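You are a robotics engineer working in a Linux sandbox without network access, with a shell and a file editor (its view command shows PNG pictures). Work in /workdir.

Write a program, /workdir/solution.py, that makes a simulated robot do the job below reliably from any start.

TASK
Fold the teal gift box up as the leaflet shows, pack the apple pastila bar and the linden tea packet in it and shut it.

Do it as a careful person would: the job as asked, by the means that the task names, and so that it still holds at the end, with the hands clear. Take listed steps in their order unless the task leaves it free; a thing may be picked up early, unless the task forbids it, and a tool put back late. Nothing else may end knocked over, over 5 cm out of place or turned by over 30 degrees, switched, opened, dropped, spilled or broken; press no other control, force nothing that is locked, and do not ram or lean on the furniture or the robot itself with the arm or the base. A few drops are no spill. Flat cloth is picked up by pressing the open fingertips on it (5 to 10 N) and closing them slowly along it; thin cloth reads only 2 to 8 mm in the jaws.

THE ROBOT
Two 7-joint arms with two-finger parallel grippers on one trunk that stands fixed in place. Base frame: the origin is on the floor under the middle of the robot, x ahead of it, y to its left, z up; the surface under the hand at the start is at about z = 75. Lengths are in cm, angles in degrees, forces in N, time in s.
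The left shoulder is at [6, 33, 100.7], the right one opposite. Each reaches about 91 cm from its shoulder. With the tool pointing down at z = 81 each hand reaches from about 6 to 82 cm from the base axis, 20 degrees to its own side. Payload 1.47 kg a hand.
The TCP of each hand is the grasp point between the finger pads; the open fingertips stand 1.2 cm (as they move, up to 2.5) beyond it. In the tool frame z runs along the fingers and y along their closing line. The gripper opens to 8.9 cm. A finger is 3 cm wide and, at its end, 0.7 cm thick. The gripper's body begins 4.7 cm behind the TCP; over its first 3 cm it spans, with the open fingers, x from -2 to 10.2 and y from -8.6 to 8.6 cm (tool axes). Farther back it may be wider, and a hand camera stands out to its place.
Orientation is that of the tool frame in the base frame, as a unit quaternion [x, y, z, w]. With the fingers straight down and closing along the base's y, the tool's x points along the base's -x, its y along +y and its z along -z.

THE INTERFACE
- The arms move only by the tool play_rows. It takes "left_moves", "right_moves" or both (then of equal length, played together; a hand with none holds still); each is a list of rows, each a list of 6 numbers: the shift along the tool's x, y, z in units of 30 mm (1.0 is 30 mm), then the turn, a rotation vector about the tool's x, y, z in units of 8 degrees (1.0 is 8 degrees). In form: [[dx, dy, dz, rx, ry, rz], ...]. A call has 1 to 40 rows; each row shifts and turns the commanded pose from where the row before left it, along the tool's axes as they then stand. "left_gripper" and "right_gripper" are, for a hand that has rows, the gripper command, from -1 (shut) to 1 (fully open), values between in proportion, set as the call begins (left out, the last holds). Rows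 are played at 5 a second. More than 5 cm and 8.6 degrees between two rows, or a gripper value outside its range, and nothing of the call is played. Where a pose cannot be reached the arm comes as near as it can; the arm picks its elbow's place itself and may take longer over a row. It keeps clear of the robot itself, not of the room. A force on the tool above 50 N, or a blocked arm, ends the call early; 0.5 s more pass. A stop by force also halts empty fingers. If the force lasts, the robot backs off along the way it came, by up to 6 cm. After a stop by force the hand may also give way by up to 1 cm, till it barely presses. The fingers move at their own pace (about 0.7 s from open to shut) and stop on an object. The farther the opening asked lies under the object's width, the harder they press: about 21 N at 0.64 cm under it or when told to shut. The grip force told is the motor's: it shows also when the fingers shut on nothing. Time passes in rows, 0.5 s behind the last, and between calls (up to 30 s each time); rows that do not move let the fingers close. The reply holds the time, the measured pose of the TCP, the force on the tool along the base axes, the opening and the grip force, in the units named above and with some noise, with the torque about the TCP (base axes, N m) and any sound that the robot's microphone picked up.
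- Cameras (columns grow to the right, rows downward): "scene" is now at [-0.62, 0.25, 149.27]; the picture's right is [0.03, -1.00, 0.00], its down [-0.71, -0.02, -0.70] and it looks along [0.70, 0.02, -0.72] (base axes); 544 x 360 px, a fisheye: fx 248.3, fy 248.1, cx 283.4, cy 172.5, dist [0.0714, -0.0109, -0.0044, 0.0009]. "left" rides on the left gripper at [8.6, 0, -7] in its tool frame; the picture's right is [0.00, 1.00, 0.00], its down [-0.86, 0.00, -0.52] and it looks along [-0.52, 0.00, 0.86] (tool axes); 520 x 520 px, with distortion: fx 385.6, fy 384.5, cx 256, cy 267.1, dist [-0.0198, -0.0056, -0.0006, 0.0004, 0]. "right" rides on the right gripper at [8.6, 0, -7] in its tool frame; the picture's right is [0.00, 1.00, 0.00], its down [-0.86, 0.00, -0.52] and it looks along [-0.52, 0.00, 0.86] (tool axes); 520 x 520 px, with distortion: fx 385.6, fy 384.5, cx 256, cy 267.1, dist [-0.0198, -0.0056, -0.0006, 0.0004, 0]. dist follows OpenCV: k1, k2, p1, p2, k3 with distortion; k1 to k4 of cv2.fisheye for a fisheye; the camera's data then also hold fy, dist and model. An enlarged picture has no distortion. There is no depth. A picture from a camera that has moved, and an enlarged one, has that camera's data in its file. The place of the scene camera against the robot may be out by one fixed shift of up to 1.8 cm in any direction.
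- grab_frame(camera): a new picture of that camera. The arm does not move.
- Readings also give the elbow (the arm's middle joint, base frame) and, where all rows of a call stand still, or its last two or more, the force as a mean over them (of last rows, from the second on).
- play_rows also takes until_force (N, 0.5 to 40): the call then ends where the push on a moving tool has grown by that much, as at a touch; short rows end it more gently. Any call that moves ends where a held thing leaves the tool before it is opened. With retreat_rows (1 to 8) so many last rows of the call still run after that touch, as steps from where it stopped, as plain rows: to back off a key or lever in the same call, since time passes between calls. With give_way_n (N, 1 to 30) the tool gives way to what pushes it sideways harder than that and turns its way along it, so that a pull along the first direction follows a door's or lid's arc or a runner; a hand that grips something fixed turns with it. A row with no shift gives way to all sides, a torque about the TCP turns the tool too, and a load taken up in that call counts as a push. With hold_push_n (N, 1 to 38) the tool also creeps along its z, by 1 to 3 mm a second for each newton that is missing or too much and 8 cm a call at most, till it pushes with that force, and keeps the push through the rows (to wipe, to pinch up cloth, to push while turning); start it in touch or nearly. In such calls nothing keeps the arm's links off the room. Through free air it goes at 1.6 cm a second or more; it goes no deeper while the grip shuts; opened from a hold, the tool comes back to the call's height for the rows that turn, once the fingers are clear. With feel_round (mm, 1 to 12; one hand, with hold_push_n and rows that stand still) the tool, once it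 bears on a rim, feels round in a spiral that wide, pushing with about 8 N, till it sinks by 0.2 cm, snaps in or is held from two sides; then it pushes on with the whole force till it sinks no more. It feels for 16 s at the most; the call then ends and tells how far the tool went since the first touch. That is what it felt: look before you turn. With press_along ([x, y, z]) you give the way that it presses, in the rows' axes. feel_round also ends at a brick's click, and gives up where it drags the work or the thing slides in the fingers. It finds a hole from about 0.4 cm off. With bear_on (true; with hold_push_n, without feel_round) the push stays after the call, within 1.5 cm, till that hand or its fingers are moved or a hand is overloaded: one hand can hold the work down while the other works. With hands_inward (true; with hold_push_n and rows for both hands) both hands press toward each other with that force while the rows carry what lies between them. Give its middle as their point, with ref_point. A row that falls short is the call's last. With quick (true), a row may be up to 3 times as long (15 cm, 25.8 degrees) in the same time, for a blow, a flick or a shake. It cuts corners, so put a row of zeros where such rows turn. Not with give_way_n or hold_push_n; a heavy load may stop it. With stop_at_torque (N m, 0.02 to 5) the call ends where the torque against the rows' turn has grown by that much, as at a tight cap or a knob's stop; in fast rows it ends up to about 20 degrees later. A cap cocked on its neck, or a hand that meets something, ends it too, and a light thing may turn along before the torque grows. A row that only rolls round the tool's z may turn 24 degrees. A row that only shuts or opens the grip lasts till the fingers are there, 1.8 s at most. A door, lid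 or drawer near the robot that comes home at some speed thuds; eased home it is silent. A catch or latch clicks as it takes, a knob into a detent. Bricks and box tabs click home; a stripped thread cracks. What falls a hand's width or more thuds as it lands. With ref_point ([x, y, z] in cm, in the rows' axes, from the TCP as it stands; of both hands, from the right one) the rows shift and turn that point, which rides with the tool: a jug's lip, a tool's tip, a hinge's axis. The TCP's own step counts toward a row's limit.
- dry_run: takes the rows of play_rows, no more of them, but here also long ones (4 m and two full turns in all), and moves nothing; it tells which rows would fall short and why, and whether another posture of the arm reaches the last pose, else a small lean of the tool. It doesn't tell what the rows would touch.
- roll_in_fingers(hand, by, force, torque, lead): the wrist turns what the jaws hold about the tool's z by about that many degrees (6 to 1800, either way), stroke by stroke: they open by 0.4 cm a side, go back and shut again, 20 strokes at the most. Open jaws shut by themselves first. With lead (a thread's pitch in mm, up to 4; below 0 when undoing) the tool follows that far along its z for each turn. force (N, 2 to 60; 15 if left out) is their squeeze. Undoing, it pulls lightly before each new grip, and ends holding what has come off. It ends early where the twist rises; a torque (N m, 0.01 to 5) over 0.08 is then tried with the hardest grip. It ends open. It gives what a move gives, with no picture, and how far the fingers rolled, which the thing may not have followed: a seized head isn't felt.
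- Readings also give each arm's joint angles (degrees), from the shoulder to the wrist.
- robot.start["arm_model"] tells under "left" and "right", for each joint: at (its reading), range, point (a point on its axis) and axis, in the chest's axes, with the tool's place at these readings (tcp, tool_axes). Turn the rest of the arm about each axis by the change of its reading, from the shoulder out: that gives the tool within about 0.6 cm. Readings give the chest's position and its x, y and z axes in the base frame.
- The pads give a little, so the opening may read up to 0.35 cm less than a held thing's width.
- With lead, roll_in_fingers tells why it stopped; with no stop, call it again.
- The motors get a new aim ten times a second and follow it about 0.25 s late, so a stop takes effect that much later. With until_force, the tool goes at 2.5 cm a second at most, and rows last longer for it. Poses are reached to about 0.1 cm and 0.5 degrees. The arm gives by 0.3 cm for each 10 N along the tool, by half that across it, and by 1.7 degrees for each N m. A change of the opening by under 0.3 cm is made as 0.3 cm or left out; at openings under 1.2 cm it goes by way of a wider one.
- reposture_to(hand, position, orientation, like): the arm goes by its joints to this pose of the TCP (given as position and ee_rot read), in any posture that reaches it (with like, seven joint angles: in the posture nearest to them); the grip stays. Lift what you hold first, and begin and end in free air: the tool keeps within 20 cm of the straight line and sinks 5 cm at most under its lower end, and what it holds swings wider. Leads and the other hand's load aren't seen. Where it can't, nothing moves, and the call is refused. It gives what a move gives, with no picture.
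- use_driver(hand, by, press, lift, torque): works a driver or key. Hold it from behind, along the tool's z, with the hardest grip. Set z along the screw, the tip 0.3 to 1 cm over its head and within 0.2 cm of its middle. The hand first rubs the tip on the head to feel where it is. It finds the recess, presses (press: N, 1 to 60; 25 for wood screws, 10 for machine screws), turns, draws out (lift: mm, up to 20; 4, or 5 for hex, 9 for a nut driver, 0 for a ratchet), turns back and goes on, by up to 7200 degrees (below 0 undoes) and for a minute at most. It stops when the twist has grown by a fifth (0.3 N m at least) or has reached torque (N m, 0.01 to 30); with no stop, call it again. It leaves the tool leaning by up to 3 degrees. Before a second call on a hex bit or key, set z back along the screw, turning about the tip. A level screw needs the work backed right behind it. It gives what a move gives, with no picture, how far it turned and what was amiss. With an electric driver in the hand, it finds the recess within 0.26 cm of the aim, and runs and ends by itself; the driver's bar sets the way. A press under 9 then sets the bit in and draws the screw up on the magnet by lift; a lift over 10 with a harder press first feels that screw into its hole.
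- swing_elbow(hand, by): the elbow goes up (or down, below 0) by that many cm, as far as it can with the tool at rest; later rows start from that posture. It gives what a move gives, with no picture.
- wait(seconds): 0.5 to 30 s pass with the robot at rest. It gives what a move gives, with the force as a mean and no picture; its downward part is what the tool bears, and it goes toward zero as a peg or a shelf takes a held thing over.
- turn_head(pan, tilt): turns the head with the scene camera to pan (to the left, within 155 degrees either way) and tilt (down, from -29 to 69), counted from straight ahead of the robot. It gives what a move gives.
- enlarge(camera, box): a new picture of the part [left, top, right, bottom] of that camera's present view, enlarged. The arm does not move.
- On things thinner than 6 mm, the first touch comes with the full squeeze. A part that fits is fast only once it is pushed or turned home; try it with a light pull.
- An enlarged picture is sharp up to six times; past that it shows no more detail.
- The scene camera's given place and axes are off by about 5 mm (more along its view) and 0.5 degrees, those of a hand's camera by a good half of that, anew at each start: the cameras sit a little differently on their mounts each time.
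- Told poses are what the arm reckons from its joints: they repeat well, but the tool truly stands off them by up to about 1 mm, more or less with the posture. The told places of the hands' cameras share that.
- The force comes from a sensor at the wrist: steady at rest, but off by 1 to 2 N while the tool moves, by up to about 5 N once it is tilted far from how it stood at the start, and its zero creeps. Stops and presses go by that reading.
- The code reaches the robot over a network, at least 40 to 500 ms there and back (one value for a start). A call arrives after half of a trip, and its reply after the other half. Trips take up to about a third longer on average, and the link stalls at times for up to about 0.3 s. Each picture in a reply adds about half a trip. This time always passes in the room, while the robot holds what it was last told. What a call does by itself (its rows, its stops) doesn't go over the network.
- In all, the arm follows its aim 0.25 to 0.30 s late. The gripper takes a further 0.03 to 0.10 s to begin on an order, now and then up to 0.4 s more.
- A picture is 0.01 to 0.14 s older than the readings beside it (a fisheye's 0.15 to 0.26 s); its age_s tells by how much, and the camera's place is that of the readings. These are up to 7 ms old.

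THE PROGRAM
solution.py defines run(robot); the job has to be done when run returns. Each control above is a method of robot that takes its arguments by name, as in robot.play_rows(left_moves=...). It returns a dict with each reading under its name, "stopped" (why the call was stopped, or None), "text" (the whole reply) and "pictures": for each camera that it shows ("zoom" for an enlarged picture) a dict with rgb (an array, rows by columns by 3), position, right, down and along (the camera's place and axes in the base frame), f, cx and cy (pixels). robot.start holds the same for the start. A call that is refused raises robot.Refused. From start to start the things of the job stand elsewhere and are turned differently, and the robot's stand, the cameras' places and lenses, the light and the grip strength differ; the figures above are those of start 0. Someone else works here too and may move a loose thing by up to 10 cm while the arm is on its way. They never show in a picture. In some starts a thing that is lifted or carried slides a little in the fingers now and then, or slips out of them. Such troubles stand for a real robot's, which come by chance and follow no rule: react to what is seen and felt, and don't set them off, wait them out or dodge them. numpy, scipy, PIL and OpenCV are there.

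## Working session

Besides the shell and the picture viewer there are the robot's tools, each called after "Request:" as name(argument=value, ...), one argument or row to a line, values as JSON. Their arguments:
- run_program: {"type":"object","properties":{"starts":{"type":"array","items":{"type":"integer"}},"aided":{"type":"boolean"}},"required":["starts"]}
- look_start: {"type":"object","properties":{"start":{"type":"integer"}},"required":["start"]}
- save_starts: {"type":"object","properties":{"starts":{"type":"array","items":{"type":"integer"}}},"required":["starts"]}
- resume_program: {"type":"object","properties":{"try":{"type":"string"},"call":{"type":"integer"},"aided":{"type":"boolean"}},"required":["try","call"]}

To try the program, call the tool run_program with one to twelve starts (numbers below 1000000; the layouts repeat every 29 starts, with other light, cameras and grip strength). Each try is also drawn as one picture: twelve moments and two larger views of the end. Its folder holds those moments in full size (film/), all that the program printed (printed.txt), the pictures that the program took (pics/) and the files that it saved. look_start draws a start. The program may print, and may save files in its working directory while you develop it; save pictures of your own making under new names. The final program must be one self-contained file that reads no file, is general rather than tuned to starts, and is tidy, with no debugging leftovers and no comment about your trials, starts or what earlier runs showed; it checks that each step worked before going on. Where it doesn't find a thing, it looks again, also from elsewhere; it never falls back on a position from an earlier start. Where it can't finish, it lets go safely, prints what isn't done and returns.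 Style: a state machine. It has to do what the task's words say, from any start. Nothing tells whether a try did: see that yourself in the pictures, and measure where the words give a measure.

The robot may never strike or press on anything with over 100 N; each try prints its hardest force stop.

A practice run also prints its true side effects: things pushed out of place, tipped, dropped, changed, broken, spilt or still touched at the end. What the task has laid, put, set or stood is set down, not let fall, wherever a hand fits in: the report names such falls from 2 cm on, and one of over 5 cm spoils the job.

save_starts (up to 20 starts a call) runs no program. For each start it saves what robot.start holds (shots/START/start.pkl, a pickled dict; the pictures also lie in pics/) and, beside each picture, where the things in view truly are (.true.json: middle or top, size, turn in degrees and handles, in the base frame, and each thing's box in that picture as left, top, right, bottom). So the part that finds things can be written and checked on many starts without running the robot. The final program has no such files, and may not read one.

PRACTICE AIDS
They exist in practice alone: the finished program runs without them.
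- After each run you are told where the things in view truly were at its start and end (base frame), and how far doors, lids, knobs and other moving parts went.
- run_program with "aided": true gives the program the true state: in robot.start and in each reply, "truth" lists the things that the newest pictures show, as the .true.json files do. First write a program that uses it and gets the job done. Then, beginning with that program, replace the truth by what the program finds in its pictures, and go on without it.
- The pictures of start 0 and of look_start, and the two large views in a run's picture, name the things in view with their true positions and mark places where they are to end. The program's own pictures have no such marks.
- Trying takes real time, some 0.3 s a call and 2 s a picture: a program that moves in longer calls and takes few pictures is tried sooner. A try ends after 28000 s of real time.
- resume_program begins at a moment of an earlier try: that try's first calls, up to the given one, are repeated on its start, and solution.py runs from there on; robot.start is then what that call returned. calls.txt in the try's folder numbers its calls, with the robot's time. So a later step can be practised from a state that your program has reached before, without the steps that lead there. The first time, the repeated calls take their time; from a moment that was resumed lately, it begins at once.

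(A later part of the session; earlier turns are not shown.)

Request:
run_program(
  starts=[35,37,38,39,40,41,42,43,45,47,48,32],
  aided=true,
)

```text
start 35: the program ran to its end; ended at 652 s after 333 calls; force stops 0; side effects: none; picture: runs/100_start35/film.png
truly, at the start (base frame, cm): teal gift box middle [54.3, -5.9, 75.1], turned -119.0 degrees; apple pastila bar middle [61.7, 33.0, 75.9], turned -53.0 degrees; teal gift box inside top [54.7, -6.1, 75.3], turned -119.0 degrees; linden tea packet middle [61.9, -34.6, 75.9], turned -3.0 degrees; teal gift box right lid wing middle [64.2, -22.9, 75.1], turned to 0.0 degrees (shut 90.0, open 0.0); teal gift box right back ear middle [56.4, -19.4, 75.1], turned to 0.0 degrees (shut 90.0, open 0.0); teal gift box right inner wall middle [45.1, -22.4, 75.1], turned to 0.0 degrees (shut 90.0, open 0.0); teal gift box right wall top middle [46.8, -19.4, 75.1], turned to 0.0 degrees (shut 90.0, open 0.0); teal gift box right outer wall middle [48.5, -16.3, 75.1], turned to -0.0 degrees (shut 90.0, open 0.0); scrap tray middle [58.5, 64.5, 76.4], turned -90.0 degrees; teal gift box lid middle [69.1, -14.1, 75.1], turned to -0.0 degrees (shut 90.0, open 0.0); teal gift box back wall middle [61.8, -10.0, 75.1], turned to -0.0 degrees (shut 90.0, open 0.0); teal gift box tuck flap middle [76.1, -18.0, 75.1], turned to -0.0 degrees (shut 90.0, open 0.0); teal gift box right front ear middle [41.7, -11.3, 75.1], turned to -0.0 degrees (shut 90.0, open 0.0); teal gift box front wall middle [46.9, -1.7, 75.1], turned to 0.0 degrees (shut 90.0, open 0.0); teal gift box left lid wing middle [74.0, -5.4, 75.1], turned to 0.0 degrees (shut 90.0, open 0.0)
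truly, at the end (base frame, cm): teal gift box middle [51.9, 0.0, 75.1], turned 88.0 degrees; apple pastila bar middle [51.6, 0.1, 78.0], turned 88.0 degrees; teal gift box inside top [51.5, 0.0, 75.3], turned 88.0 degrees; linden tea packet middle [51.5, 0.1, 76.2], turned -2.0 degrees; scrap tray middle [58.5, 64.5, 76.4], turned -90.0 degrees
truly, parts that move: teal gift box right lid wing turns from 90 (shut) to 0 (open) degrees: 0 at the start, 0 to 172 on the way, 103.3 at the end; teal gift box right back ear turns from 90 (shut) to 0 (open) degrees: 0 at the start, -19.5 to 155.7 on the way, 89.5 at the end; teal gift box right inner wall turns from 90 (shut) to 0 (open) degrees: 0 at the start, 0 to 110.5 on the way, 90.8 at the end; teal gift box right wall top turns from 90 (shut) to 0 (open) degrees: 0 at the start, 0 to 98.7 on the way, 88.6 at the end; teal gift box right outer wall turns from 90 (shut) to 0 (open) degrees: -0 at the start, -0.1 to 90.5 on the way, 89.6 at the end; teal gift box lid turns from 90 (shut) to 0 (open) degrees: -0 at the start, -60.4 to 91.3 on the way, 91.3 at the end; teal gift box back wall turns from 90 (shut) to 0 (open) degrees: -0 at the start, -0.1 to 143.5 on the way, 91.2 at the end; teal gift box tuck flap turns from 90 (shut) to 0 (open) degrees: -0 at the start, -0.1 to 115.2 on the way, 88.3 at the end

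#0 survey F0 B0 L0: <6 a0.95 e1.10,0.36,-0.1> 
#15 make_room F0 B0 L0: 
#31 raise_front F0 B0 L0: <54 a0.92 moved1.1> 
#63 crease_front F90 B0 L0: <71 a0.90 Lfe-8/-16> 
#71 raise_back F82 B0 L0: <80 a0.91 tilt5.4/6> 
#91 crease_back F86 B35 L2: [94 stop: left tool] 
#101 fold_ears F86 B79 L-30: [111 left hand out of: row 1] 
#134 fold_ears F89 B73 L-31: 
#156 lock_sides F88 B73 L-31: w0.94 [191 heard click, click] 
#193 lock_sides F89 B89 L-31: w0.94 [216 heard click, click] [225 right hand out on: row 1] 
#226 pack F89 B89 L-31: slide 0.07 [ 0.14 -0.02  1.77] 0 yellow at [0.  0.3 0.3] true [-0.   0.1  1.3] 0 True 
#246 pack F89 B89 L-31: slide -0.12 [0.3  0.07 1.84] 0 [268 left hand out of: row 1] red at [0.  0.1 2.1] true [-0.   0.2  3.1] 0 True 
#269 crease_wings F89 B89 L-31: w0.82 w0.82 <304 a0.90 lid23/18> 
#304 shut_lid F89 B89 L23: [321 stop: left tool] [326 right hand out on: row 1] 
#327 press_lid F89 B89 L90: The box is folded, packed and shut.
real 2592s

start 37: the program ran to its end; ended at 736 s after 346 calls; force stops 0; side effects: none; picture: runs/100_start37/film.png
truly, at the start (base frame, cm): teal gift box middle [56.5, 3.2, 75.1], turned -69.0 degrees; apple pastila bar middle [63.7, 36.5, 75.9], turned -100.0 degrees; teal gift box inside top [56.9, 3.4, 75.3], turned -69.0 degrees; linden tea packet middle [60.3, -27.6, 75.9], turned -97.0 degrees; teal gift box left inner wall middle [49.9, 20.9, 75.1], turned to 0.0 degrees (shut 90.0, open 0.0); teal gift box left wall top middle [51.1, 17.7, 75.1], turned to 0.0 degrees (shut 90.0, open 0.0); teal gift box left outer wall middle [52.3, 14.5, 75.1], turned to -0.0 degrees (shut 90.0, open 0.0); teal gift box left front ear middle [44.9, 10.5, 75.1], turned to -0.0 degrees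 (shut 90.0, open 0.0); teal gift box right front ear middle [52.5, -9.9, 75.1], turned to -0.0 degrees (shut 90.0, open 0.0); teal gift box left back ear middle [60.6, 16.4, 75.1], turned to 0.0 degrees (shut 90.0, open 0.0); teal gift box front wall middle [48.6, 0.2, 75.1], turned to 0.0 degrees (shut 90.0, open 0.0); teal gift box right wall top middle [62.0, -11.3, 75.1], turned to 0.0 degrees (shut 90.0, open 0.0); teal gift box right outer wall middle [60.7, -8.0, 75.1], turned to -0.0 degrees (shut 90.0, open 0.0); teal gift box right inner wall middle [63.2, -14.5, 75.1], turned to 0.0 degrees (shut 90.0, open 0.0); teal gift box left lid wing middle [68.9, 18.5, 75.1], turned to 0.0 degrees (shut 90.0, open 0.0); teal gift box back wall middle [64.6, 6.2, 75.1], turned to -0.0 degrees (shut 90.0, open 0.0)
truly, at the end (base frame, cm): teal gift box middle [51.3, -0.1, 75.1], turned 88.0 degrees; apple pastila bar middle [51.0, 0.0, 78.0], turned -92.0 degrees; teal gift box inside top [50.9, -0.1, 75.3], turned 88.0 degrees; linden tea packet middle [51.0, 0.0, 76.2], turned 178.0 degrees; scrap tray middle [58.5, 74.5, 76.4], turned -90.0 degrees
truly, parts that move: teal gift box left inner wall turns from 90 (shut) to 0 (open) degrees: 0 at the start, 0 to 110.6 on the way, 90.8 at the end; teal gift box left wall top turns from 90 (shut) to 0 (open) degrees: 0 at the start, 0 to 98.7 on the way, 88.6 at the end; teal gift box left outer wall turns from 90 (shut) to 0 (open) degrees: -0 at the start, -0 to 90.4 on the way, 89.6 at the end; teal gift box left front ear turns from 90 (shut) to 0 (open) degrees: -0 at the start, -29.2 to 158.9 on the way, 89.5 at the end; teal gift box right front ear turns from 90 (shut) to 0 (open) degrees: -0 at the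 start, -29.2 to 157.5 on the way, 89.5 at the end; teal gift box left back ear turns from 90 (shut) to 0 (open) degrees: 0 at the start, -11 to 153.2 on the way, 89.5 at the end; teal gift box front wall turns from 90 (shut) to 0 (open) degrees: 0 at the start, 0 to 148.9 on the way, 89.2 at the end; teal gift box right wall top turns from 90 (shut) to 0 (open) degrees: 0 at the start, 0 to 98.9 on the way, 93.1 at the end

#0 survey F0 B0 L0: 
#15 make_room F0 B0 L0: [30 right hand out on: row 1] 
#32 raise_front F0 B0 L0: <55 a0.92 moved1.2> 
#64 crease_front F89 B0 L0: <72 a0.97 Rfe-8/-14> 
#72 raise_back F82 B0 L0: <81 a0.94 tilt4.0/4> 
#92 crease_back F88 B35 L2: [100 stop: left tool] <102 a0.89 Rbe-8/-1> 
#102 fold_ears F87 B78 L-27: [112 right hand out on: row 1] 
#135 fold_ears F89 B72 L-27: 
#157 lock_sides F89 B72 L-27: w0.93 [192 heard click, click] 
#194 lock_sides F89 B89 L-27: w0.93 [217 heard click, click] 
#226 pack F89 B89 L-27: slide 0.00 [ 0.11 -0.08  1.96] 0 yellow at [-0.   0.2  0.3] true [0.  0.  1.2] 0 True 
#246 pack F89 B89 L-27: Trouble in packing the tea and the bar: the left hand does not hold the apple pastila bar.

#258 recover F89 B89 L-27: 
#259 pack F89 B89 L-27: slide 0.10 [-0.02 -0.02  2.06] 0 [281 left hand out of: row 1] red at [-0.   0.1  2.1] true [0.  0.1 3. ] 0 True 
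#282 crease_wings F89 B89 L-27: w0.84 w0.81 <317 a0.87 lid22/18> 
#317 shut_lid F89 B89 L22: [334 stop: left tool] [339 right hand out on: row 1] 
#340 press_lid F89 B89 L89: The box is folded, packed and shut.
real 2939s

start 38: the program ran to its end; ended at 677 s after 332 calls; force stops 0; side effects: none; picture: runs/100_start38/film.png
truly, at the start (base frame, cm): teal gift box middle [47.7, 13.8, 75.1], turned -65.0 degrees; apple pastila bar middle [54.3, 45.5, 75.9], turned -127.0 degrees; teal gift box inside top [48.0, 14.0, 75.3], turned -65.0 degrees; linden tea packet middle [57.2, -14.4, 75.9], turned -39.0 degrees; teal gift box left inner wall middle [39.7, 31.0, 75.1], turned to 0.0 degrees (shut 90.0, open 0.0); teal gift box left wall top middle [41.1, 27.9, 75.1], turned to 0.0 degrees (shut 90.0, open 0.0); teal gift box left back ear middle [50.7, 27.3, 75.1], turned to 0.0 degrees (shut 90.0, open 0.0); teal gift box left lid wing middle [58.8, 30.1, 75.1], turned to 0.0 degrees (shut 90.0, open 0.0); teal gift box left outer wall middle [42.6, 24.7, 75.1], turned to -0.0 degrees (shut 90.0, open 0.0); teal gift box left front ear middle [35.4, 20.1, 75.1], turned to -0.0 degrees (shut 90.0, open 0.0); teal gift box back wall middle [55.4, 17.5, 75.1], turned to -0.0 degrees (shut 90.0, open 0.0); teal gift box lid middle [63.0, 21.0, 75.1], turned to -0.0 degrees (shut 90.0, open 0.0); teal gift box tuck flap middle [70.3, 24.4, 75.1], turned to -0.0 degrees (shut 90.0, open 0.0); teal gift box front wall middle [39.9, 10.2, 75.1], turned to 0.0 degrees (shut 90.0, open 0.0)
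truly, at the end (base frame, cm): teal gift box middle [51.2, -0.2, 75.1], turned 86.0 degrees; apple pastila bar middle [51.2, -0.1, 78.0], turned -93.0 degrees; teal gift box inside top [50.8, -0.1, 75.3], turned 86.0 degrees; linden tea packet middle [50.8, -0.1, 76.2], turned -4.0 degrees
truly, parts that move: teal gift box left inner wall turns from 90 (shut) to 0 (open) degrees: 0 at the start, 0 to 110.8 on the way, 90.1 at the end; teal gift box left wall top turns from 90 (shut) to 0 (open) degrees: 0 at the start, 0 to 98.9 on the way, 89.3 at the end; teal gift box left back ear turns from 90 (shut) to 0 (open) degrees: 0 at the start, -12 to 155.1 on the way, 89.5 at the end; teal gift box left lid wing turns from 90 (shut) to 0 (open) degrees: 0 at the start, -0.6 to 172 on the way, 103.2 at the end; teal gift box left outer wall turns from 90 (shut) to 0 (open) degrees: -0 at the start, -0 to 90.5 on the way, 89.6 at the end; teal gift box left front ear turns from 90 (shut) to 0 (open) degrees: -0 at the start, -32.5 to 155.8 on the way, 89.5 at the end; teal gift box back wall turns from 90 (shut) to 0 (open) degrees: -0 at the start, -0.2 to 140.7 on the way, 91.2 at the end; teal gift box lid turns from 90 (shut) to 0 (open) degrees: -0 at the start, -56.6 to 91.3 on the way, 91.3 at the end

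#0 survey F0 B0 L0: <6 a0.94 e0.34,-0.78,-0.4> 
#15 make_room F0 B0 L0: [30 right hand out on: row 1] 
#32 raise_front F0 B0 L0: <54 a0.94 moved1.1> 
#63 crease_front F89 B0 L0: <71 a0.91 Rfe-8/-15> 
#71 raise_back F81 B0 L0: <80 a0.94 tilt5.2/5> 
#91 crease_back F87 B34 L2: [99 stop: left tool] <101 a0.89 Rbe-8/-1> 
#101 fold_ears F86 B78 L-27: [111 right hand out on: row 1] <134 a0.70 B78/70> 
#135 fold_ears F89 B78 L-27: 
#157 lock_sides F89 B78 L-27: <163 a0.58> w0.92 [192 heard click, click] 
#194 lock_sides F89 B89 L-27: w0.92 [217 heard click, click] 
#226 pack F89 B89 L-27: slide 0.06 [0.08 0.03 1.9 ] 0 yellow at [0.1 0.5 0.3] true [-0.   0.5  1.2] 0 True 
#246 pack F89 B89 L-27: slide 0.17 [-0.07 -0.05  2.15] 0 [268 left hand out of: row 1] red at [-0.  -0.1  2.1] true [-0. -0.  3.] 0 True 
#269 crease_wings F89 B89 L-27: w0.84 w0.79 
#304 shut_lid F89 B89 L22: [325 right hand out on: row 1] 
#326 press_lid F89 B89 L95: The box is folded, packed and shut.
real 2760s

start 39: the program ran to its end; ended at 765 s after 347 calls; force stops 0; side effects: none; picture: runs/100_start39/film.png
truly, at the start (base frame, cm): teal gift box middle [51.2, 9.8, 75.1], turned -113.0 degrees; apple pastila bar middle [53.2, 35.8, 75.9], turned 60.0 degrees; teal gift box inside top [51.5, 9.6, 75.3], turned -113.0 degrees; linden tea packet middle [55.6, -24.9, 75.9], turned 138.0 degrees; teal gift box left front ear middle [47.6, 23.0, 75.1], turned to -0.0 degrees (shut 90.0, open 0.0); teal gift box front wall middle [43.3, 13.0, 75.1], turned to 0.0 degrees (shut 90.0, open 0.0); teal gift box left outer wall middle [55.8, 20.8, 75.1], turned to -0.0 degrees (shut 90.0, open 0.0); teal gift box left wall top middle [57.1, 24.1, 75.1], turned to 0.0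 degrees (shut 90.0, open 0.0); teal gift box left inner wall middle [58.4, 27.2, 75.1], turned to 0.0 degrees (shut 90.0, open 0.0); teal gift box right front ear middle [39.2, 2.9, 75.1], turned to -0.0 degrees (shut 90.0, open 0.0); teal gift box left back ear middle [63.1, 16.6, 75.1], turned to 0.0 degrees (shut 90.0, open 0.0); teal gift box back wall middle [59.1, 6.5, 75.1], turned to -0.0 degrees (shut 90.0, open 0.0); teal gift box right outer wall middle [46.6, -1.3, 75.1], turned to -0.0 degrees (shut 90.0, open 0.0); teal gift box right wall top middle [45.2, -4.5, 75.1], turned to 0.0 degrees (shut 90.0, open 0.0)
truly, at the end (base frame, cm): teal gift box middle [52.3, 0.2, 75.1], turned 90.0 degrees; apple pastila bar middle [52.4, 0.4, 78.0], turned 90.0 degrees; teal gift box inside top [51.9, 0.2, 75.3], turned 90.0 degrees; linden tea packet middle [52.1, 0.3, 76.2], turned -180.0 degrees; scrap tray middle [53.5, 74.5, 76.4], turned -90.0 degrees
truly, parts that move: teal gift box left front ear turns from 90 (shut) to 0 (open) degrees: -0 at the start, -33.5 to 157.9 on the way, 89.5 at the end; teal gift box front wall turns from 90 (shut) to 0 (open) degrees: 0 at the start, 0 to 149.9 on the way, 89.2 at the end; teal gift box left outer wall turns from 90 (shut) to 0 (open) degrees: -0 at the start, -0 to 90.4 on the way, 89.6 at the end; teal gift box left wall top turns from 90 (shut) to 0 (open) degrees: 0 at the start, 0 to 98.8 on the way, 93 at the end; teal gift box left inner wall turns from 90 (shut) to 0 (open) degrees: 0 at the start, 0 to 110.1 on the way, 86.3 at the end; teal gift box right front ear turns from 90 (shut) to 0 (open) degrees: -0 at the start, -33.5 to 158.9 on the way, 89.5 at the end; teal gift box left back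 ear turns from 90 (shut) to 0 (open) degrees: 0 at the start, -22.8 to 157.3 on the way, 89.5 at the end; teal gift box back wall turns from 90 (shut) to 0 (open) degrees: -0 at the start, -0.2 to 144.7 on the way, 91.2 at the end

#0 survey F0 B0 L0: <6 a0.98 e0.63,-0.86,0.8> 
#15 make_room F0 B0 L0: [43 left hand out of: row 1] 
#43 raise_front F0 B0 L0: 
#75 crease_front F90 B0 L0: <83 a0.87 Lfe-8/-16> 
#83 raise_back F82 B0 L0: <92 a0.92 tilt5.5/6> 
#103 crease_back F87 B35 L2: [106 stop: left tool] 
#113 fold_ears F86 B80 L-31: [123 left hand out of: row 1] 
#147 fold_ears F88 B74 L-31: 
#169 lock_sides F88 B75 L-31: w0.91 [204 heard click, click] 
#206 lock_sides F89 B89 L-31: <212 a0.89 e0.01,-0.34,-0.1> w0.91 [229 heard click, click] 
#238 pack F89 B89 L-31: slide 0.09 [-0.02  0.04  1.85] 0 yellow at [-0.1  0.3  0.3] true [-0.   0.4  1.2] 0 True 
#258 pack F89 B89 L-31: slide 0.06 [-0.21 -0.05  2.26] 0 [280 left hand out of: row 1] red at [0.  0.  2.1] true [ 0. -0.  3.] 0 True 
#281 crease_wings F89 B89 L-31: w0.77 w0.8 <316 a0.92 lid23/18 e-0.02,-0.32,0.2> 
#316 shut_lid F89 B89 L23: [333 stop: left tool] [338 left hand out of: row 1] [339 right hand out on: row 1] 
#341 press_lid F89 B89 L90: The box is folded, packed and shut.
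real 2968s

start 40: the program ran to its end; ended at 749 s after 345 calls; force stops 0; side effects: none; picture: runs/100_start40/film.png
truly, at the start (base frame, cm): teal gift box middle [54.6, 3.7, 75.1], turned -119.0 degrees; apple pastila bar middle [55.4, 41.7, 75.9], turned 71.0 degrees; teal gift box inside top [54.9, 3.5, 75.3], turned -119.0 degrees; linden tea packet middle [54.3, -22.6, 75.9], turned -148.0 degrees; teal gift box right inner wall middle [45.6, -12.9, 75.1], turned to 0.0 degrees (shut 90.0, open 0.0); teal gift box right wall top middle [47.2, -9.9, 75.1], turned to 0.0 degrees (shut 90.0, open 0.0); teal gift box right outer wall middle [48.9, -6.8, 75.1], turned to -0.0 degrees (shut 90.0, open 0.0); teal gift box right front ear middle [42.0, -1.8, 75.1], turned to -0.0 degrees (shut 90.0, open 0.0); teal gift box right back ear middle [56.8, -9.9, 75.1], turned to 0.0 degrees (shut 90.0, open 0.0); teal gift box left front ear middle [52.4, 17.3, 75.1], turned to -0.0 degrees (shut 90.0, open 0.0); teal gift box front wall middle [47.1, 7.8, 75.1], turned to 0.0 degrees (shut 90.0, open 0.0); teal gift box right lid wing middle [64.7, -13.2, 75.1], turned to 0.0 degrees (shut 90.0, open 0.0); teal gift box back wall middle [62.1, -0.4, 75.1], turned to -0.0 degrees (shut 90.0, open 0.0); teal gift box left outer wall middle [60.3, 14.3, 75.1], turned to -0.0 degrees (shut 90.0, open 0.0); teal gift box left wall top middle [62.0, 17.3, 75.1], turned to 0.0 degrees (shut 90.0, open 0.0); teal gift box left inner wall middle [63.6, 20.3, 75.1], turned to 0.0 degrees (shut 90.0, open 0.0)
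truly, at the end (base frame, cm): teal gift box middle [51.0, -0.4, 75.1], turned 86.0 degrees; apple pastila bar middle [50.8, -0.3, 78.0], turned 86.0 degrees; teal gift box inside top [50.6, -0.3, 75.3], turned 86.0 degrees; linden tea packet middle [50.0, -0.2, 76.2], turned 176.0 degrees
truly, parts that move: teal gift box right inner wall turns from 90 (shut) to 0 (open) degrees: 0 at the start, 0 to 110.1 on the way, 89.7 at the end; teal gift box right wall top turns from 90 (shut) to 0 (open) degrees: 0 at the start, 0 to 98.9 on the way, 89.7 at the end; teal gift box right outer wall turns from 90 (shut) to 0 (open) degrees: -0 at the start, -0 to 90.5 on the way, 89.6 at the end; teal gift box right front ear turns from 90 (shut) to 0 (open) degrees: -0 at the start, -35.7 to 156.1 on the way, 89.5 at the end; teal gift box right back ear turns from 90 (shut) to 0 (open) degrees: 0 at the start, -11.9 to 156.3 on the way, 89.5 at the end; teal gift box left front ear turns from 90 (shut) to 0 (open) degrees: -0 at the start, -35.7 to 156.9 on the way, 89.5 at the end; teal gift box front wall turns from 90 (shut) to 0 (open) degrees: 0 at the start, 0 to 150.3 on the way, 89.2 at the end; teal gift box right lid wing turns from 90 (shut) to 0 (open) degrees: 0 at the start, 0 to 172 on the way, 103.3 at the end

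#0 survey F0 B0 L0: <6 a0.97 e0.44,0.51,0.4> 
#15 make_room F0 B0 L0: [43 left hand out of: row 1] 
#43 raise_front F0 B0 L0: <65 a0.89 moved1.1> 
#74 crease_front F90 B0 L0: <82 a0.88 Lfe-8/-17> 
#82 raise_back F81 B0 L0: <91 a0.91 tilt6.2/6> 
#102 crease_back F86 B34 L2: [110 stop: left tool] <112 a0.83 Lbe-8/-1> 
#112 fold_ears F86 B78 L-28: [122 left hand out of: row 1] 
#146 fold_ears F89 B72 L-27: 
#168 lock_sides F89 B71 L-27: w0.92 [203 heard click, click] 
#205 lock_sides F89 B89 L-27: w0.92 [228 heard click, click] 
#237 pack F89 B89 L-27: slide 0.39 [-0.32  0.06  1.92] 0 [257 right hand out on: row 1] yellow at [-0.1  0.5  0.3] true [-0.   0.9  1.2] 0 True 
#258 pack F89 B89 L-27: slide 0.21 [ 0.17 -0.01  2.1 ] 0 [280 left hand out of: row 1] red at [-0.   0.2  2.1] true [-0.   0.2  3. ] 0 True 
#281 crease_wings F89 B89 L-27: w0.81 w0.81 <316 a0.90 lid23/18> 
#316 shut_lid F89 B89 L23: [333 stop: left tool] [338 right hand out on: row 1] 
#339 press_lid F89 B89 L90: The box is folded, packed and shut.
real 3151s

start 41: the program ran to its end; ended at 855 s after 385 calls; force stops 0; side effects: none; picture: runs/100_start41/film.png
truly, at the start (base frame, cm): teal gift box middle [60.7, 7.2, 75.1], turned -123.0 degrees; apple pastila bar middle [67.4, 42.7, 75.9], turned 148.0 degrees; teal gift box inside top [61.0, 7.0, 75.3], turned -123.0 degrees; linden tea packet middle [64.8, -23.1, 75.9], turned 59.0 degrees; teal gift box right inner wall middle [50.4, -8.7, 75.1], turned to 0.0 degrees (shut 90.0, open 0.0); teal gift box right wall top middle [52.3, -5.8, 75.1], turned to 0.0 degrees (shut 90.0, open 0.0); teal gift box right outer wall middle [54.1, -2.9, 75.1], turned to -0.0 degrees (shut 90.0, open 0.0); teal gift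 box right front ear middle [47.7, 2.6, 75.1], turned to -0.0 degrees (shut 90.0, open 0.0); teal gift box right back ear middle [61.8, -6.5, 75.1], turned to 0.0 degrees (shut 90.0, open 0.0); teal gift box right lid wing middle [69.5, -10.4, 75.1], turned to 0.0 degrees (shut 90.0, open 0.0); teal gift box front wall middle [53.5, 11.8, 75.1], turned to 0.0 degrees (shut 90.0, open 0.0); teal gift box back wall middle [67.9, 2.6, 75.1], turned to -0.0 degrees (shut 90.0, open 0.0); teal gift box lid middle [74.9, -2.0, 75.1], turned to -0.0 degrees (shut 90.0, open 0.0); scrap tray middle [63.5, 79.5, 76.4], turned -90.0 degrees; teal gift box left front ear middle [59.5, 20.9, 75.1], turned to -0.0 degrees (shut 90.0, open 0.0); teal gift box left outer wall middle [67.2, 17.3, 75.1], turned to -0.0 degrees (shut 90.0, open 0.0)
truly, at the end (base frame, cm): teal gift box middle [55.6, -0.5, 75.1], turned 88.0 degrees; apple pastila bar middle [55.5, -0.4, 78.0], turned -92.0 degrees; teal gift box inside top [55.2, -0.5, 75.3], turned 88.0 degrees; linden tea packet middle [55.6, -0.4, 76.2], turned -2.0 degrees
truly, parts that move: teal gift box right inner wall turns from 90 (shut) to 0 (open) degrees: 0 at the start, 0 to 109.9 on the way, 89.8 at the end; teal gift box right wall top turns from 90 (shut) to 0 (open) degrees: 0 at the start, 0 to 98.7 on the way, 89.5 at the end; teal gift box right outer wall turns from 90 (shut) to 0 (open) degrees: -0 at the start, -0.3 to 90.5 on the way, 89.6 at the end; teal gift box right front ear turns from 90 (shut) to 0 (open) degrees: -0 at the start, -33.8 to 157.3 on the way, 89.5 at the end; teal gift box right back ear turns from 90 (shut) to 0 (open) degrees: 0 at the start, -9.1 to 155.5 on the way, 89.5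 at the end; teal gift box right lid wing turns from 90 (shut) to 0 (open) degrees: 0 at the start, -0.3 to 172 on the way, 103.3 at the end; teal gift box front wall turns from 90 (shut) to 0 (open) degrees: 0 at the start, 0 to 149.9 on the way, 89.2 at the end; teal gift box back wall turns from 90 (shut) to 0 (open) degrees: -0 at the start, -0.1 to 139.3 on the way, 91.2 at the end

#0 survey F0 B0 L0: <6 a0.97 e0.29,-0.66,0.0> 
#15 make_room F0 B0 L0: 
#31 raise_front F0 B0 L0: <54 a0.84 moved1.1> 
#63 crease_front F90 B0 L0: <71 a0.91 Lfe-8/-16> 
#71 raise_back F82 B0 L0: <80 a0.89 tilt5.1/5> 
#91 crease_back F87 B34 L2: [99 stop: left tool] <101 a0.86 Lbe-8/-1> 
#101 fold_ears F87 B77 L-26: [111 left hand out of: row 1] <113 a0.57> <115 a0.54> <119 a0.52> <134 a0.60> 
#135 fold_ears F88 B83 L-21: <141 a0.60> <156 a0.56> 
#157 lock_sides F88 B83 L-21: <160 a0.58> <163 a0.54> w0.92 [192 heard click, click] <194 a0.58 lid-21/-28> 
#194 lock_sides F89 B89 L-21: w0.32 Trouble in rolling the side walls over into their slots: the right hand, 0.3 cm open, does not hold the folded side wall.

#224 recover F91 B89 L-21: 
#229 lock_sides F91 B89 L-21: w0.92 [252 heard click, click] [261 right hand out on: row 1] 
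#262 pack F89 B89 L-27: slide -0.09 [-0.03  0.04  1.98] 0 [282 right hand out on: row 1] yellow at [-0.2  0.1  0.3] true [-0.1 -0.1  1.2] 0 True 
#283 pack F89 B89 L-27: [292 stop: left tool] Trouble in packing the tea and the bar: the load slipped out of the fingers.
[297 left hand out of: row 1] 
#297 recover F89 B89 L-27: 
#298 pack F89 B89 L-27: slide 0.03 [0.01 0.03 2.13] 0 [320 left hand out of: row 1] red at [-0.   0.1  2.1] true [0. 0. 3.] 0 True 
#321 crease_wings F89 B89 L-27: w0.84 w0.8 
#356 shut_lid F89 B89 L22: [373 stop: left tool] [378 right hand out on: row 1] 
#379 press_lid F89 B89 L95: The box is folded, packed and shut.
real 3633s

start 42: the program ran to its end; ended at 768 s after 345 calls; force stops 0; side effects: none; picture: runs/100_start42/film.png
truly, at the start (base frame, cm): teal gift box middle [61.0, -5.5, 75.1], turned -58.0 degrees; apple pastila bar middle [63.1, 34.0, 75.9], turned 134.0 degrees; teal gift box inside top [61.4, -5.3, 75.3], turned -58.0 degrees; linden tea packet middle [63.0, -35.9, 75.9], turned -132.0 degrees; teal gift box left inner wall middle [51.1, 10.6, 75.1], turned to 0.0 degrees (shut 90.0, open 0.0); teal gift box left wall top middle [52.9, 7.7, 75.1], turned to 0.0 degrees (shut 90.0, open 0.0); teal gift box left outer wall middle [54.7, 4.7, 75.1], turned to -0.0 degrees (shut 90.0, open 0.0); teal gift box left front ear middle [48.2, -0.6, 75.1], turned to -0.0 degrees (shut 90.0, open 0.0); teal gift box left back ear middle [62.5, 8.2, 75.1], turned to 0.0 degrees (shut 90.0, open 0.0); teal gift box front wall middle [53.8, -9.9, 75.1], turned to 0.0 degrees (shut 90.0, open 0.0); teal gift box left lid wing middle [70.2, 12.0, 75.1], turned to 0.0 degrees (shut 90.0, open 0.0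); teal gift box back wall middle [68.3, -1.0, 75.1], turned to -0.0 degrees (shut 90.0, open 0.0); teal gift box right front ear middle [59.6, -19.1, 75.1], turned to -0.0 degrees (shut 90.0, open 0.0); teal gift box lid middle [75.5, 3.5, 75.1], turned to -0.0 degrees (shut 90.0, open 0.0); teal gift box right outer wall middle [67.4, -15.7, 75.1], turned to -0.0 degrees (shut 90.0, open 0.0); teal gift box right back ear middle [73.9, -10.3, 75.1], turned to 0.0 degrees (shut 90.0, open 0.0)
truly, at the end (base frame, cm): teal gift box middle [56.6, 0.4, 75.1], turned 92.0 degrees; apple pastila bar middle [56.6, 0.4, 78.0], turned -89.0 degrees; teal gift box inside top [56.2, 0.4, 75.3], turned 92.0 degrees; linden tea packet middle [56.0, 0.5, 76.2], turned -178.0 degrees; scrap tray middle [63.5, 64.5, 76.4], turned -90.0 degrees
truly, parts that move: teal gift box left inner wall turns from 90 (shut) to 0 (open) degrees: 0 at the start, 0 to 109.7 on the way, 90.1 at the end; teal gift box left wall top turns from 90 (shut) to 0 (open) degrees: 0 at the start, 0 to 98.8 on the way, 89.3 at the end; teal gift box left outer wall turns from 90 (shut) to 0 (open) degrees: -0 at the start, -0 to 90.5 on the way, 89.6 at the end; teal gift box left front ear turns from 90 (shut) to 0 (open) degrees: -0 at the start, -27.8 to 157.5 on the way, 89.5 at the end; teal gift box left back ear turns from 90 (shut) to 0 (open) degrees: 0 at the start, -10.2 to 153.9 on the way, 89.5 at the end; teal gift box front wall turns from 90 (shut) to 0 (open) degrees: 0 at the start, 0 to 148.4 on the way, 89.2 at the end; teal gift box left lid wing turns from 90 (shut) to 0 (open) degrees: 0 at the start, 0 to 172 on the way, 103.3 at the end; teal gift box back wall turns from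 90 (shut) to 0 (open) degrees: -0 at the start, -0.1 to 139.8 on the way, 91.1 at the end

#0 survey F0 B0 L0: <6 a0.93 e-0.39,0.30,0.1> 
#15 make_room F0 B0 L0: 
#42 raise_front F0 B0 L0: 
#73 crease_front F90 B0 L0: <81 a0.96 Rfe-8/-13> 
#81 raise_back F82 B0 L0: <90 a0.92 tilt4.8/5 e0.32,0.06,0.2> <101 a0.96 e0.28,-0.05,0.3> 
#101 crease_back F87 B34 L2: [109 stop: left tool] <111 a0.91 Rbe-8/-1> 
#111 fold_ears F87 B77 L-27: [121 right hand out on: row 1] 
#145 fold_ears F88 B72 L-27: 
#167 lock_sides F89 B72 L-27: w0.91 [202 heard click, click] <204 a0.56> 
#204 lock_sides F89 B89 L-28: <207 a0.60 e0.04,-0.32,0.4> w0.91 [227 heard click, click] [236 left hand out of: row 1] 
#237 pack F89 B89 L-28: slide 0.01 [-0.21  0.09  1.99] 1 [257 right hand out on: row 1] yellow at [0.1 0.4 0.3] true [0.  0.5 1. ] 0 True 
#258 pack F89 B89 L-28: slide 0.25 [-0.23  0.01  2.29] 0 [280 left hand out of: row 1] red at [-0.   0.1  2.1] true [-0.1  0.   2.8] 0 True 
#281 crease_wings F89 B89 L-28: <288 a0.79 e-0.01,-0.31,1.1> w0.8 w0.83 <316 a0.90 lid23/17 e-0.01,-0.44,0.5> 
#316 shut_lid F89 B89 L23: [333 stop: left tool] [338 right hand out on: row 1] 
#339 press_lid F89 B89 L89: <345 a0.95 e0.05,-0.30,-0.1> The box is folded, packed and shut.
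real 3012s

start 43: the program ran to its end; ended at 704 s after 357 calls; force stops 0; side effects: none; picture: runs/100_start43/film.png
truly, at the start (base frame, cm): teal gift box middle [58.0, 11.0, 75.1], turned -96.0 degrees; apple pastila bar middle [63.8, 38.0, 75.9], turned -162.0 degrees; teal gift box inside top [58.4, 10.9, 75.3], turned -96.0 degrees; linden tea packet middle [59.1, -27.7, 75.9], turned -98.0 degrees; teal gift box right inner wall middle [56.1, -7.8, 75.1], turned to 0.0 degrees (shut 90.0, open 0.0); teal gift box right front ear middle [48.5, 1.0, 75.1], turned to -0.0 degrees (shut 90.0, open 0.0); teal gift box right wall top middle [56.4, -4.4, 75.1], turned to 0.0 degrees (shut 90.0, open 0.0); teal gift box right outer wall middle [56.8, -1.0, 75.1], turned to -0.0 degrees (shut 90.0, open 0.0); teal gift box right back ear middle [65.2, -0.7, 75.1], turned to 0.0 degrees (shut 90.0, open 0.0); teal gift box front wall middle [49.5, 11.8, 75.1], turned to 0.0 degrees (shut 90.0, open 0.0); teal gift box left front ear middle [50.7, 22.6, 75.1], turned to -0.0 degrees (shut 90.0, open 0.0); teal gift box left outer wall middle [59.2, 22.9, 75.1], turned to -0.0 degrees (shut 90.0, open 0.0); teal gift box left wall top middle [59.5, 26.4, 75.1], turned to 0.0 degrees (shut 90.0, open 0.0); teal gift box back wall middle [66.5, 10.1, 75.1], turned to -0.0 degrees (shut 90.0, open 0.0); teal gift box left inner wall middle [59.9, 29.8, 75.1], turned to 0.0 degrees (shut 90.0, open 0.0); teal gift box right lid wing middle [73.8, -0.7, 75.1], turned to 0.0 degrees (shut 90.0, open 0.0)
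truly, at the end (base frame, cm): teal gift box middle [51.9, -0.2, 75.1], turned 88.0 degrees; apple pastila bar middle [51.8, -0.1, 78.0], turned -92.0 degrees; teal gift box inside top [51.5, -0.2, 75.3], turned 88.0 degrees; linden tea packet middle [52.0, -0.3, 76.2], turned 179.0 degrees; scrap tray middle [58.5, 74.5, 76.4], turned -90.0 degrees
truly, parts that move: teal gift box right inner wall turns from 90 (shut) to 0 (open) degrees: 0 at the start, 0 to 109.9 on the way, 89.8 at the end; teal gift box right front ear turns from 90 (shut) to 0 (open) degrees: -0 at the start, -34.7 to 157.9 on the way, 89.5 at the end; teal gift box right wall top turns from 90 (shut) to 0 (open) degrees: 0 at the start, 0 to 98.6 on the way, 89.5 at the end; teal gift box right outer wall turns from 90 (shut) to 0 (open) degrees: -0 at the start, -0 to 90.5 on the way, 89.6 at the end; teal gift box right back ear turns from 90 (shut) to 0 (open) degrees: 0 at the start, -12.2 to 152.1 on the way, 89.5 at the end; teal gift box front wall turns from 90 (shut) to 0 (open) degrees: 0 at the start, 0 to 150.2 on the way, 89.2 at the end; teal gift box left front ear turns from 90 (shut) to 0 (open) degrees: -0 at the start, -34.7 to 158.1 on the way, 89.5 at the end; teal gift box left outer wall turns from 90 (shut) to 0 (open) degrees: -0 at the start, -0 to 90.4 on the way, 89.6 at the end

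#0 survey F0 B0 L0: <6 a0.98 e-0.48,-0.19,0.6> 
#15 make_room F0 B0 L0: 
#42 raise_front F0 B0 L0: <65 a0.91 moved1.1> 
#74 crease_front F90 B0 L0: <82 a0.93 Lfe-8/-16> 
#82 raise_back F82 B0 L0: <91 a0.86 tilt5.4/6> 
#102 crease_back F87 B34 L2: [110 stop: left tool] <112 a0.84 Lbe-8/-1> 
#112 fold_ears F87 B78 L-28: [122 left hand out of: row 1] 
#145 fold_ears F88 B72 L-28: 
#167 lock_sides F88 B72 L-28: w0.92 [202 heard click, click] 
#204 lock_sides F89 B89 L-28: <210 a0.90 e0.00,-0.32,-0.0> w0.92 [233 heard click, click] <236 a0.94 e-0.00,-0.11,0.9> 
#236 pack F89 B89 L-28: slide -0.28 [-0.08  0.08  1.83] 0 [256 right hand out on: row 1] yellow at [-0.2 -0.1  0.3] true [-0.1 -0.1  1.2] 0 True 
#257 pack F89 B89 L-28: Trouble in packing the tea and the bar: the left hand does not hold the apple pastila bar.

#269 recover F89 B89 L-28: 
#270 pack F89 B89 L-28: slide 0.01 [-0.03  0.01  2.02] 0 [292 left hand out of: row 1] red at [0.  0.2 2.1] true [0.1 0.2 3. ] 0 True 
#293 crease_wings F89 B89 L-28: w0.8 w0.84 <328 a0.92 lid23/19> 
#328 shut_lid F89 B89 L23: [345 stop: left tool] [350 right hand out on: row 1] 
#351 press_lid F89 B89 L90: The box is folded, packed and shut.
real 2791s

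start 45: the program ran to its end; ended at 735 s after 372 calls; force stops 1, the hardest at 50 N; side effects: none; picture: runs/100_start45/film.png
truly, at the start (base frame, cm): teal gift box middle [55.1, -9.2, 75.1], turned -34.0 degrees; apple pastila bar middle [57.6, 23.3, 75.9], turned 153.0 degrees; teal gift box inside top [55.3, -8.9, 75.3], turned -34.0 degrees; linden tea packet middle [55.4, -37.7, 75.9], turned -153.0 degrees; teal gift box left back ear middle [50.7, 3.8, 75.1], turned to 0.0 degrees (shut 90.0, open 0.0); teal gift box left lid wing middle [56.2, 10.5, 75.1], turned to 0.0 degrees (shut 90.0, open 0.0); teal gift box left inner wall middle [39.4, 1.3, 75.1], turned to 0.0 degrees (shut 90.0, open 0.0); teal gift box left wall top middle [42.2, -0.6, 75.1], turned to 0.0 degrees (shut 90.0, open 0.0); teal gift box left outer wall middle [45.1, -2.5, 75.1], turned to -0.0 degrees (shut 90.0, open 0.0); teal gift box back wall middle [59.8, -2.1, 75.1], turned to -0.0 degrees (shut 90.0, open 0.0); teal gift box lid middle [64.5, 4.8, 75.1], turned to -0.0 degrees (shut 90.0, open 0.0); teal gift box left front ear middle [41.3, -10.1, 75.1], turned to -0.0 degrees (shut 90.0, open 0.0); teal gift box tuck flap middle [69.0, 11.5, 75.1], turned to -0.0 degrees (shut 90.0, open 0.0); teal gift box front wall middle [50.3, -16.3, 75.1], turned to 0.0 degrees (shut 90.0, open 0.0); teal gift box right front ear middle [59.4, -22.3, 75.1], turned to -0.0 degrees (shut 90.0, open 0.0); teal gift box right lid wing middle [72.8, -0.7, 75.1], turned to 0.0 degrees (shut 90.0, open 0.0)
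truly, at the end (base frame, cm): teal gift box middle [51.9, -0.3, 75.1], turned 89.0 degrees; apple pastila bar middle [51.7, -0.2, 78.0], turned -91.0 degrees; teal gift box inside top [51.5, -0.3, 75.3], turned 89.0 degrees; linden tea packet middle [51.6, -0.2, 76.2], turned 179.0 degrees; scrap tray middle [53.5, 59.5, 76.4], turned -90.0 degrees
truly, parts that move: teal gift box left back ear turns from 90 (shut) to 0 (open) degrees: 0 at the start, -20.9 to 156.2 on the way, 89.5 at the end; teal gift box left lid wing turns from 90 (shut) to 0 (open) degrees: 0 at the start, 0 to 172 on the way, 103.3 at the end; teal gift box left inner wall turns from 90 (shut) to 0 (open) degrees: 0 at the start, 0 to 110.1 on the way, 86.2 at the end; teal gift box left wall top turns from 90 (shut) to 0 (open) degrees: 0 at the start, 0 to 98.9 on the way, 93.2 at the end; teal gift box left outer wall turns from 90 (shut) to 0 (open) degrees: -0 at the start, -0 to 90.4 on the way, 89.6 at the end; teal gift box back wall turns from 90 (shut) to 0 (open) degrees: -0 at the start, -0.2 to 144 on the way, 91.2 at the end; teal gift box lid turns from 90 (shut) to 0 (open) degrees: -0 at the start, -57.4 to 91.3 on the way, 91.3 at the end; teal gift box left front ear turns from 90 (shut) to 0 (open) degrees: -0 at the start, -35.3 to 154.3 on the way, 89.5 at the end

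#0 survey F0 B0 L0: <6 a0.97 e-0.88,0.12,-0.0> 
#15 make_room F0 B0 L0: 
#42 raise_front F0 B0 L0: 
#72 crease_front F90 B0 L0: <80 a0.94 Rfe-8/-17> 
#80 raise_back F82 B0 L0: <89 a0.87 tilt5.0/5> 
#100 crease_back F87 B35 L1: [103 stop: row 39 (right hand): the force on the tool passed its limit] Trouble in creasing the back wall: the move was stopped: stopped in row 39 (right hand): the force on the tool passed its limit at 50 N (the readings are from after the stop); the commanded pose is now the measured one.

#111 recover F87 B35 L1: 
#116 raise_back F87 B64 L-17: 
#131 crease_back F87 B62 L-18: [139 stop: left tool] 
#141 fold_ears F87 B80 L-29: 
#173 fold_ears F88 B80 L-29: 
#195 lock_sides F88 B80 L-29: w0.92 [226 heard click, click] 
#233 lock_sides F89 B89 L-29: w0.92 [262 heard click, click] 
#265 pack F89 B89 L-29: slide -0.06 [-0.08  0.01  1.81] 0 yellow at [0.  0.2 0.3] true [0.2 0.1 1.2] 0 True 
#285 pack F89 B89 L-29: slide -0.02 [0.29 0.05 1.88] 0 [307 left hand out of: row 1] red at [-0.   0.2  2.1] true [0.2 0.2 3. ] 0 True 
#308 crease_wings F89 B89 L-29: w0.81 w0.81 <343 a0.86 lid23/19> 
#343 shut_lid F89 B89 L23: [360 stop: left tool] [365 right hand out on: row 1] 
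#366 press_lid F89 B89 L90: The box is folded, packed and shut.
real 2946s

start 47: the program ran to its end; ended at 733 s after 342 calls; force stops 0; side effects: none; picture: runs/100_start47/film.png
truly, at the start (base frame, cm): teal gift box middle [59.5, -3.9, 75.1], turned -111.0 degrees; apple pastila bar middle [66.9, 33.7, 75.9], turned -128.0 degrees; teal gift box inside top [59.9, -4.0, 75.3], turned -111.0 degrees; linden tea packet middle [63.4, -32.1, 75.9], turned 4.0 degrees; teal gift box right front ear middle [47.8, -11.0, 75.1], turned to -0.0 degrees (shut 90.0, open 0.0); teal gift box right wall top middle [54.0, -18.4, 75.1], turned to 0.0 degrees (shut 90.0, open 0.0); teal gift box right inner wall middle [52.7, -21.5, 75.1], turned to 0.0 degrees (shut 90.0, open 0.0); teal gift box right outer wall middle [55.2, -15.1, 75.1], turned to -0.0 degrees (shut 90.0, open 0.0); teal gift box front wall middle [51.6, -0.8, 75.1], turned to 0.0 degrees (shut 90.0, open 0.0); scrap tray middle [63.5, 69.5, 76.4], turned -90.0 degrees; teal gift box right back ear middle [63.5, -17.1, 75.1], turned to 0.0 degrees (shut 90.0, open 0.0); teal gift box back wall middle [67.5, -7.0, 75.1], turned to -0.0 degrees (shut 90.0, open 0.0); teal gift box left front ear middle [55.6, 9.3, 75.1], turned to -0.0 degrees (shut 90.0, open 0.0); teal gift box right lid wing middle [71.8, -19.4, 75.1], turned to 0.0 degrees (shut 90.0, open 0.0); teal gift box left outer wall middle [63.9, 7.3, 75.1], turned to -0.0 degrees (shut 90.0, open 0.0); teal gift box lid middle [75.3, -10.0, 75.1], turned to -0.0 degrees (shut 90.0, open 0.0)
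truly, at the end (base frame, cm): teal gift box middle [54.7, 0.1, 75.1], turned 88.0 degrees; apple pastila bar middle [54.6, 0.2, 78.0], turned -91.0 degrees; teal gift box inside top [54.3, 0.1, 75.3], turned 88.0 degrees; linden tea packet middle [54.4, 0.3, 76.2], turned -2.0 degrees; scrap tray middle [63.5, 69.5, 76.4], turned -90.0 degrees
truly, parts that move: teal gift box right front ear turns from 90 (shut) to 0 (open) degrees: -0 at the start, -34.3 to 155.6 on the way, 89.5 at the end; teal gift box right wall top turns from 90 (shut) to 0 (open) degrees: 0 at the start, 0 to 98.2 on the way, 88.7 at the end; teal gift box right inner wall turns from 90 (shut) to 0 (open) degrees: 0 at the start, 0 to 110.5 on the way, 90.7 at the end; teal gift box right outer wall turns from 90 (shut) to 0 (open) degrees: -0 at the start, -0.4 to 90.5 on the way, 89.6 at the end; teal gift box front wall turns from 90 (shut) to 0 (open) degrees: 0 at the start, 0 to 150 on the way, 89.2 at the end; teal gift box right back ear turns from 90 (shut) to 0 (open) degrees: 0 at the start, -10.7 to 157.6 on the way, 89.5 at the end; teal gift box back wall turns from 90 (shut) to 0 (open) degrees: -0 at the start, -0.1 to 140.1 on the way, 91.2 at the end; teal gift box left front ear turns from 90 (shut) to 0 (open) degrees: -0 at the start, -34.3 to 157.6 on the way, 89.5 at the end

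#0 survey F0 B0 L0: <6 a0.97 e0.48,-0.22,0.1> 
#15 make_room F0 B0 L0: 
#42 raise_front F0 B0 L0: <64 a0.94 moved1.1> 
#73 crease_front F90 B0 L0: <81 a0.94 Lfe-8/-16> 
#81 raise_back F83 B0 L0: <90 a0.90 tilt4.7/5> 
#101 crease_back F88 B35 L2: [109 stop: left tool] <111 a0.89 Lbe-8/-1> 
#111 fold_ears F88 B77 L-26: [121 left hand out of: row 1] 
#144 fold_ears F88 B72 L-27: 
#166 lock_sides F88 B72 L-27: w0.94 [201 heard click, click] 
#203 lock_sides F89 B89 L-28: w0.94 [226 heard click, click] 
#235 pack F89 B89 L-28: slide 0.07 [ 0.1  -0.01  1.75] 0 [255 right hand out on: row 1] yellow at [0.1 0.4 0.3] true [0.2 0.2 1.3] 0 True 
#256 pack F89 B89 L-28: slide 0.00 [ 0.08 -0.01  1.87] 0 red at [-0.   0.2  2.1] true [-0.   0.2  3.1] 0 True 
#278 crease_wings F89 B89 L-28: w0.82 w0.82 <313 a0.87 lid22/18> 
#313 shut_lid F89 B89 L22: [330 stop: left tool] [335 right hand out on: row 1] 
#336 press_lid F89 B89 L85: The box is folded, packed and shut.
real 2906s

start 48: the program ran to its end; ended at 761 s after 350 calls; force stops 0; side effects: none; picture: runs/100_start48/film.png
truly, at the start (base frame, cm): teal gift box middle [66.4, -5.1, 75.1], turned 122.0 degrees; apple pastila bar middle [65.7, 26.4, 75.9], turned 37.0 degrees; teal gift box inside top [66.1, -5.4, 75.3], turned 122.0 degrees; linden tea packet middle [67.0, -33.4, 75.9], turned 69.0 degrees; teal gift box right inner wall middle [56.3, 10.8, 75.1], turned to 0.0 degrees (shut 90.0, open 0.0); teal gift box right wall top middle [58.1, 7.9, 75.1], turned to 0.0 degrees (shut 90.0, open 0.0); teal gift box right back ear middle [53.5, -0.5, 75.1], turned to 0.0 degrees (shut 90.0, open 0.0); teal gift box right outer wall middle [60.0, 5.0, 75.1], turned to -0.0 degrees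 (shut 90.0, open 0.0); teal gift box right lid wing middle [46.7, -5.8, 75.1], turned to 0.0 degrees (shut 90.0, open 0.0); teal gift box right front ear middle [67.7, 8.5, 75.1], turned to -0.0 degrees (shut 90.0, open 0.0); teal gift box back wall middle [59.2, -9.7, 75.1], turned to -0.0 degrees (shut 90.0, open 0.0); teal gift box lid middle [52.1, -14.2, 75.1], turned to -0.0 degrees (shut 90.0, open 0.0); teal gift box tuck flap middle [45.4, -18.5, 75.1], turned to -0.0 degrees (shut 90.0, open 0.0); teal gift box front wall middle [73.6, -0.6, 75.1], turned to 0.0 degrees (shut 90.0, open 0.0)
truly, at the end (base frame, cm): teal gift box middle [55.3, -1.0, 75.1], turned 91.0 degrees; apple pastila bar middle [55.0, -0.9, 78.0], turned 91.0 degrees; teal gift box inside top [54.9, -1.0, 75.3], turned 91.0 degrees; linden tea packet middle [54.7, -1.1, 76.2], turned 2.0 degrees; scrap tray middle [63.5, 64.5, 76.4], turned -90.0 degrees
truly, parts that move: teal gift box right inner wall turns from 90 (shut) to 0 (open) degrees: 0 at the start, 0 to 110.6 on the way, 89.7 at the end; teal gift box right wall top turns from 90 (shut) to 0 (open) degrees: 0 at the start, 0 to 98.6 on the way, 89.6 at the end; teal gift box right back ear turns from 90 (shut) to 0 (open) degrees: 0 at the start, -9.9 to 158.5 on the way, 89.5 at the end; teal gift box right outer wall turns from 90 (shut) to 0 (open) degrees: -0 at the start, -0 to 90.5 on the way, 89.6 at the end; teal gift box right lid wing turns from 90 (shut) to 0 (open) degrees: 0 at the start, -0.4 to 172 on the way, 103.3 at the end; teal gift box right front ear turns from 90 (shut) to 0 (open) degrees: -0 at the start, -30.5 to 157 on the way, 89.5 at the end; teal gift box back wall turns from 90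 (shut) to 0 (open) degrees: -0 at the start, -0.2 to 139.7 on the way, 91.2 at the end; teal gift box lid turns from 90 (shut) to 0 (open) degrees: -0 at the start, -56.9 to 91.3 on the way, 91.3 at the end

#0 survey F0 B0 L0: <6 a0.98 e0.38,-0.03,0.8> 
#15 make_room F0 B0 L0: 
#31 raise_front F0 B0 L0: [78 right hand out on: row 1] 
#81 crease_front F89 B0 L0: <89 a0.90 Lfe-8/-14> 
#89 raise_back F82 B0 L0: <98 a0.97 tilt4.5/5> 
#109 crease_back F86 B34 L2: [117 stop: left tool] <119 a0.88 Lbe-8/-1> 
#119 fold_ears F86 B77 L-28: 
#151 fold_ears F88 B71 L-27: 
#173 lock_sides F88 B71 L-27: w0.92 [208 heard click, click] <210 a0.57> 
#210 lock_sides F89 B89 L-28: w0.92 [233 heard click, click] 
#242 pack F89 B89 L-29: slide 0.26 [ 0.05 -0.02  1.99] 0 [262 right hand out on: row 1] yellow at [-0.1  0.5  0.3] true [0.  0.5 1.1] 0 True 
#263 pack F89 B89 L-29: slide -0.19 [ 0.04 -0.04  1.93] 0 [285 left hand out of: row 1] red at [-0.   0.1  2.1] true [0.2 0.3 2.9] 0 True 
#286 crease_wings F89 B89 L-29: <293 a0.77 e-0.23,-0.01,0.9> w0.76 <307 a0.91 e-0.15,0.05,1.1> w0.88 <321 a0.92 lid22/18> 
#321 shut_lid F89 B89 L22: [338 stop: left tool] [343 right hand out on: row 1] 
#344 press_lid F89 B89 L95: The box is folded, packed and shut.
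real 3245s

start 32: the program ran to its end; ended at 787 s after 386 calls; force stops 1, the hardest at 50 N; side effects: none; picture: runs/100_start32/film.png
truly, at the start (base frame, cm): teal gift box middle [54.1, 4.0, 75.1], turned -125.0 degrees; apple pastila bar middle [58.9, 39.7, 75.9], turned 145.0 degrees; teal gift box inside top [54.5, 3.8, 75.3], turned -125.0 degrees; linden tea packet middle [57.8, -24.5, 75.9], turned -124.0 degrees; teal gift box right wall top middle [45.2, -8.6, 75.1], turned to 0.0 degrees (shut 90.0, open 0.0); teal gift box right inner wall middle [43.2, -11.4, 75.1], turned to 0.0 degrees (shut 90.0, open 0.0); teal gift box right back ear middle [54.7, -9.7, 75.1], turned to 0.0 degrees (shut 90.0, open 0.0); teal gift box right outer wall middle [47.2, -5.8, 75.1], turned to -0.0 degrees (shut 90.0, open 0.0); teal gift box left front ear middle [53.6, 17.8, 75.1], turned to -0.0 degrees (shut 90.0, open 0.0); teal gift box right lid wing middle [62.2, -13.9, 75.1], turned to 0.0 degrees (shut 90.0, open 0.0); teal gift box right front ear middle [41.0, 0.0, 75.1], turned to -0.0 degrees (shut 90.0, open 0.0); teal gift box front wall middle [47.2, 9.0, 75.1], turned to 0.0 degrees (shut 90.0, open 0.0); teal gift box left outer wall middle [61.1, 13.8, 75.1], turned to -0.0 degrees (shut 90.0, open 0.0); teal gift box back wall middle [61.1, -0.9, 75.1], turned to -0.0 degrees (shut 90.0, open 0.0); teal gift box left wall top middle [63.1, 16.7, 75.1], turned to 0.0 degrees (shut 90.0, open 0.0); teal gift box left inner wall middle [65.1, 19.5, 75.1], turned to 0.0 degrees (shut 90.0, open 0.0)
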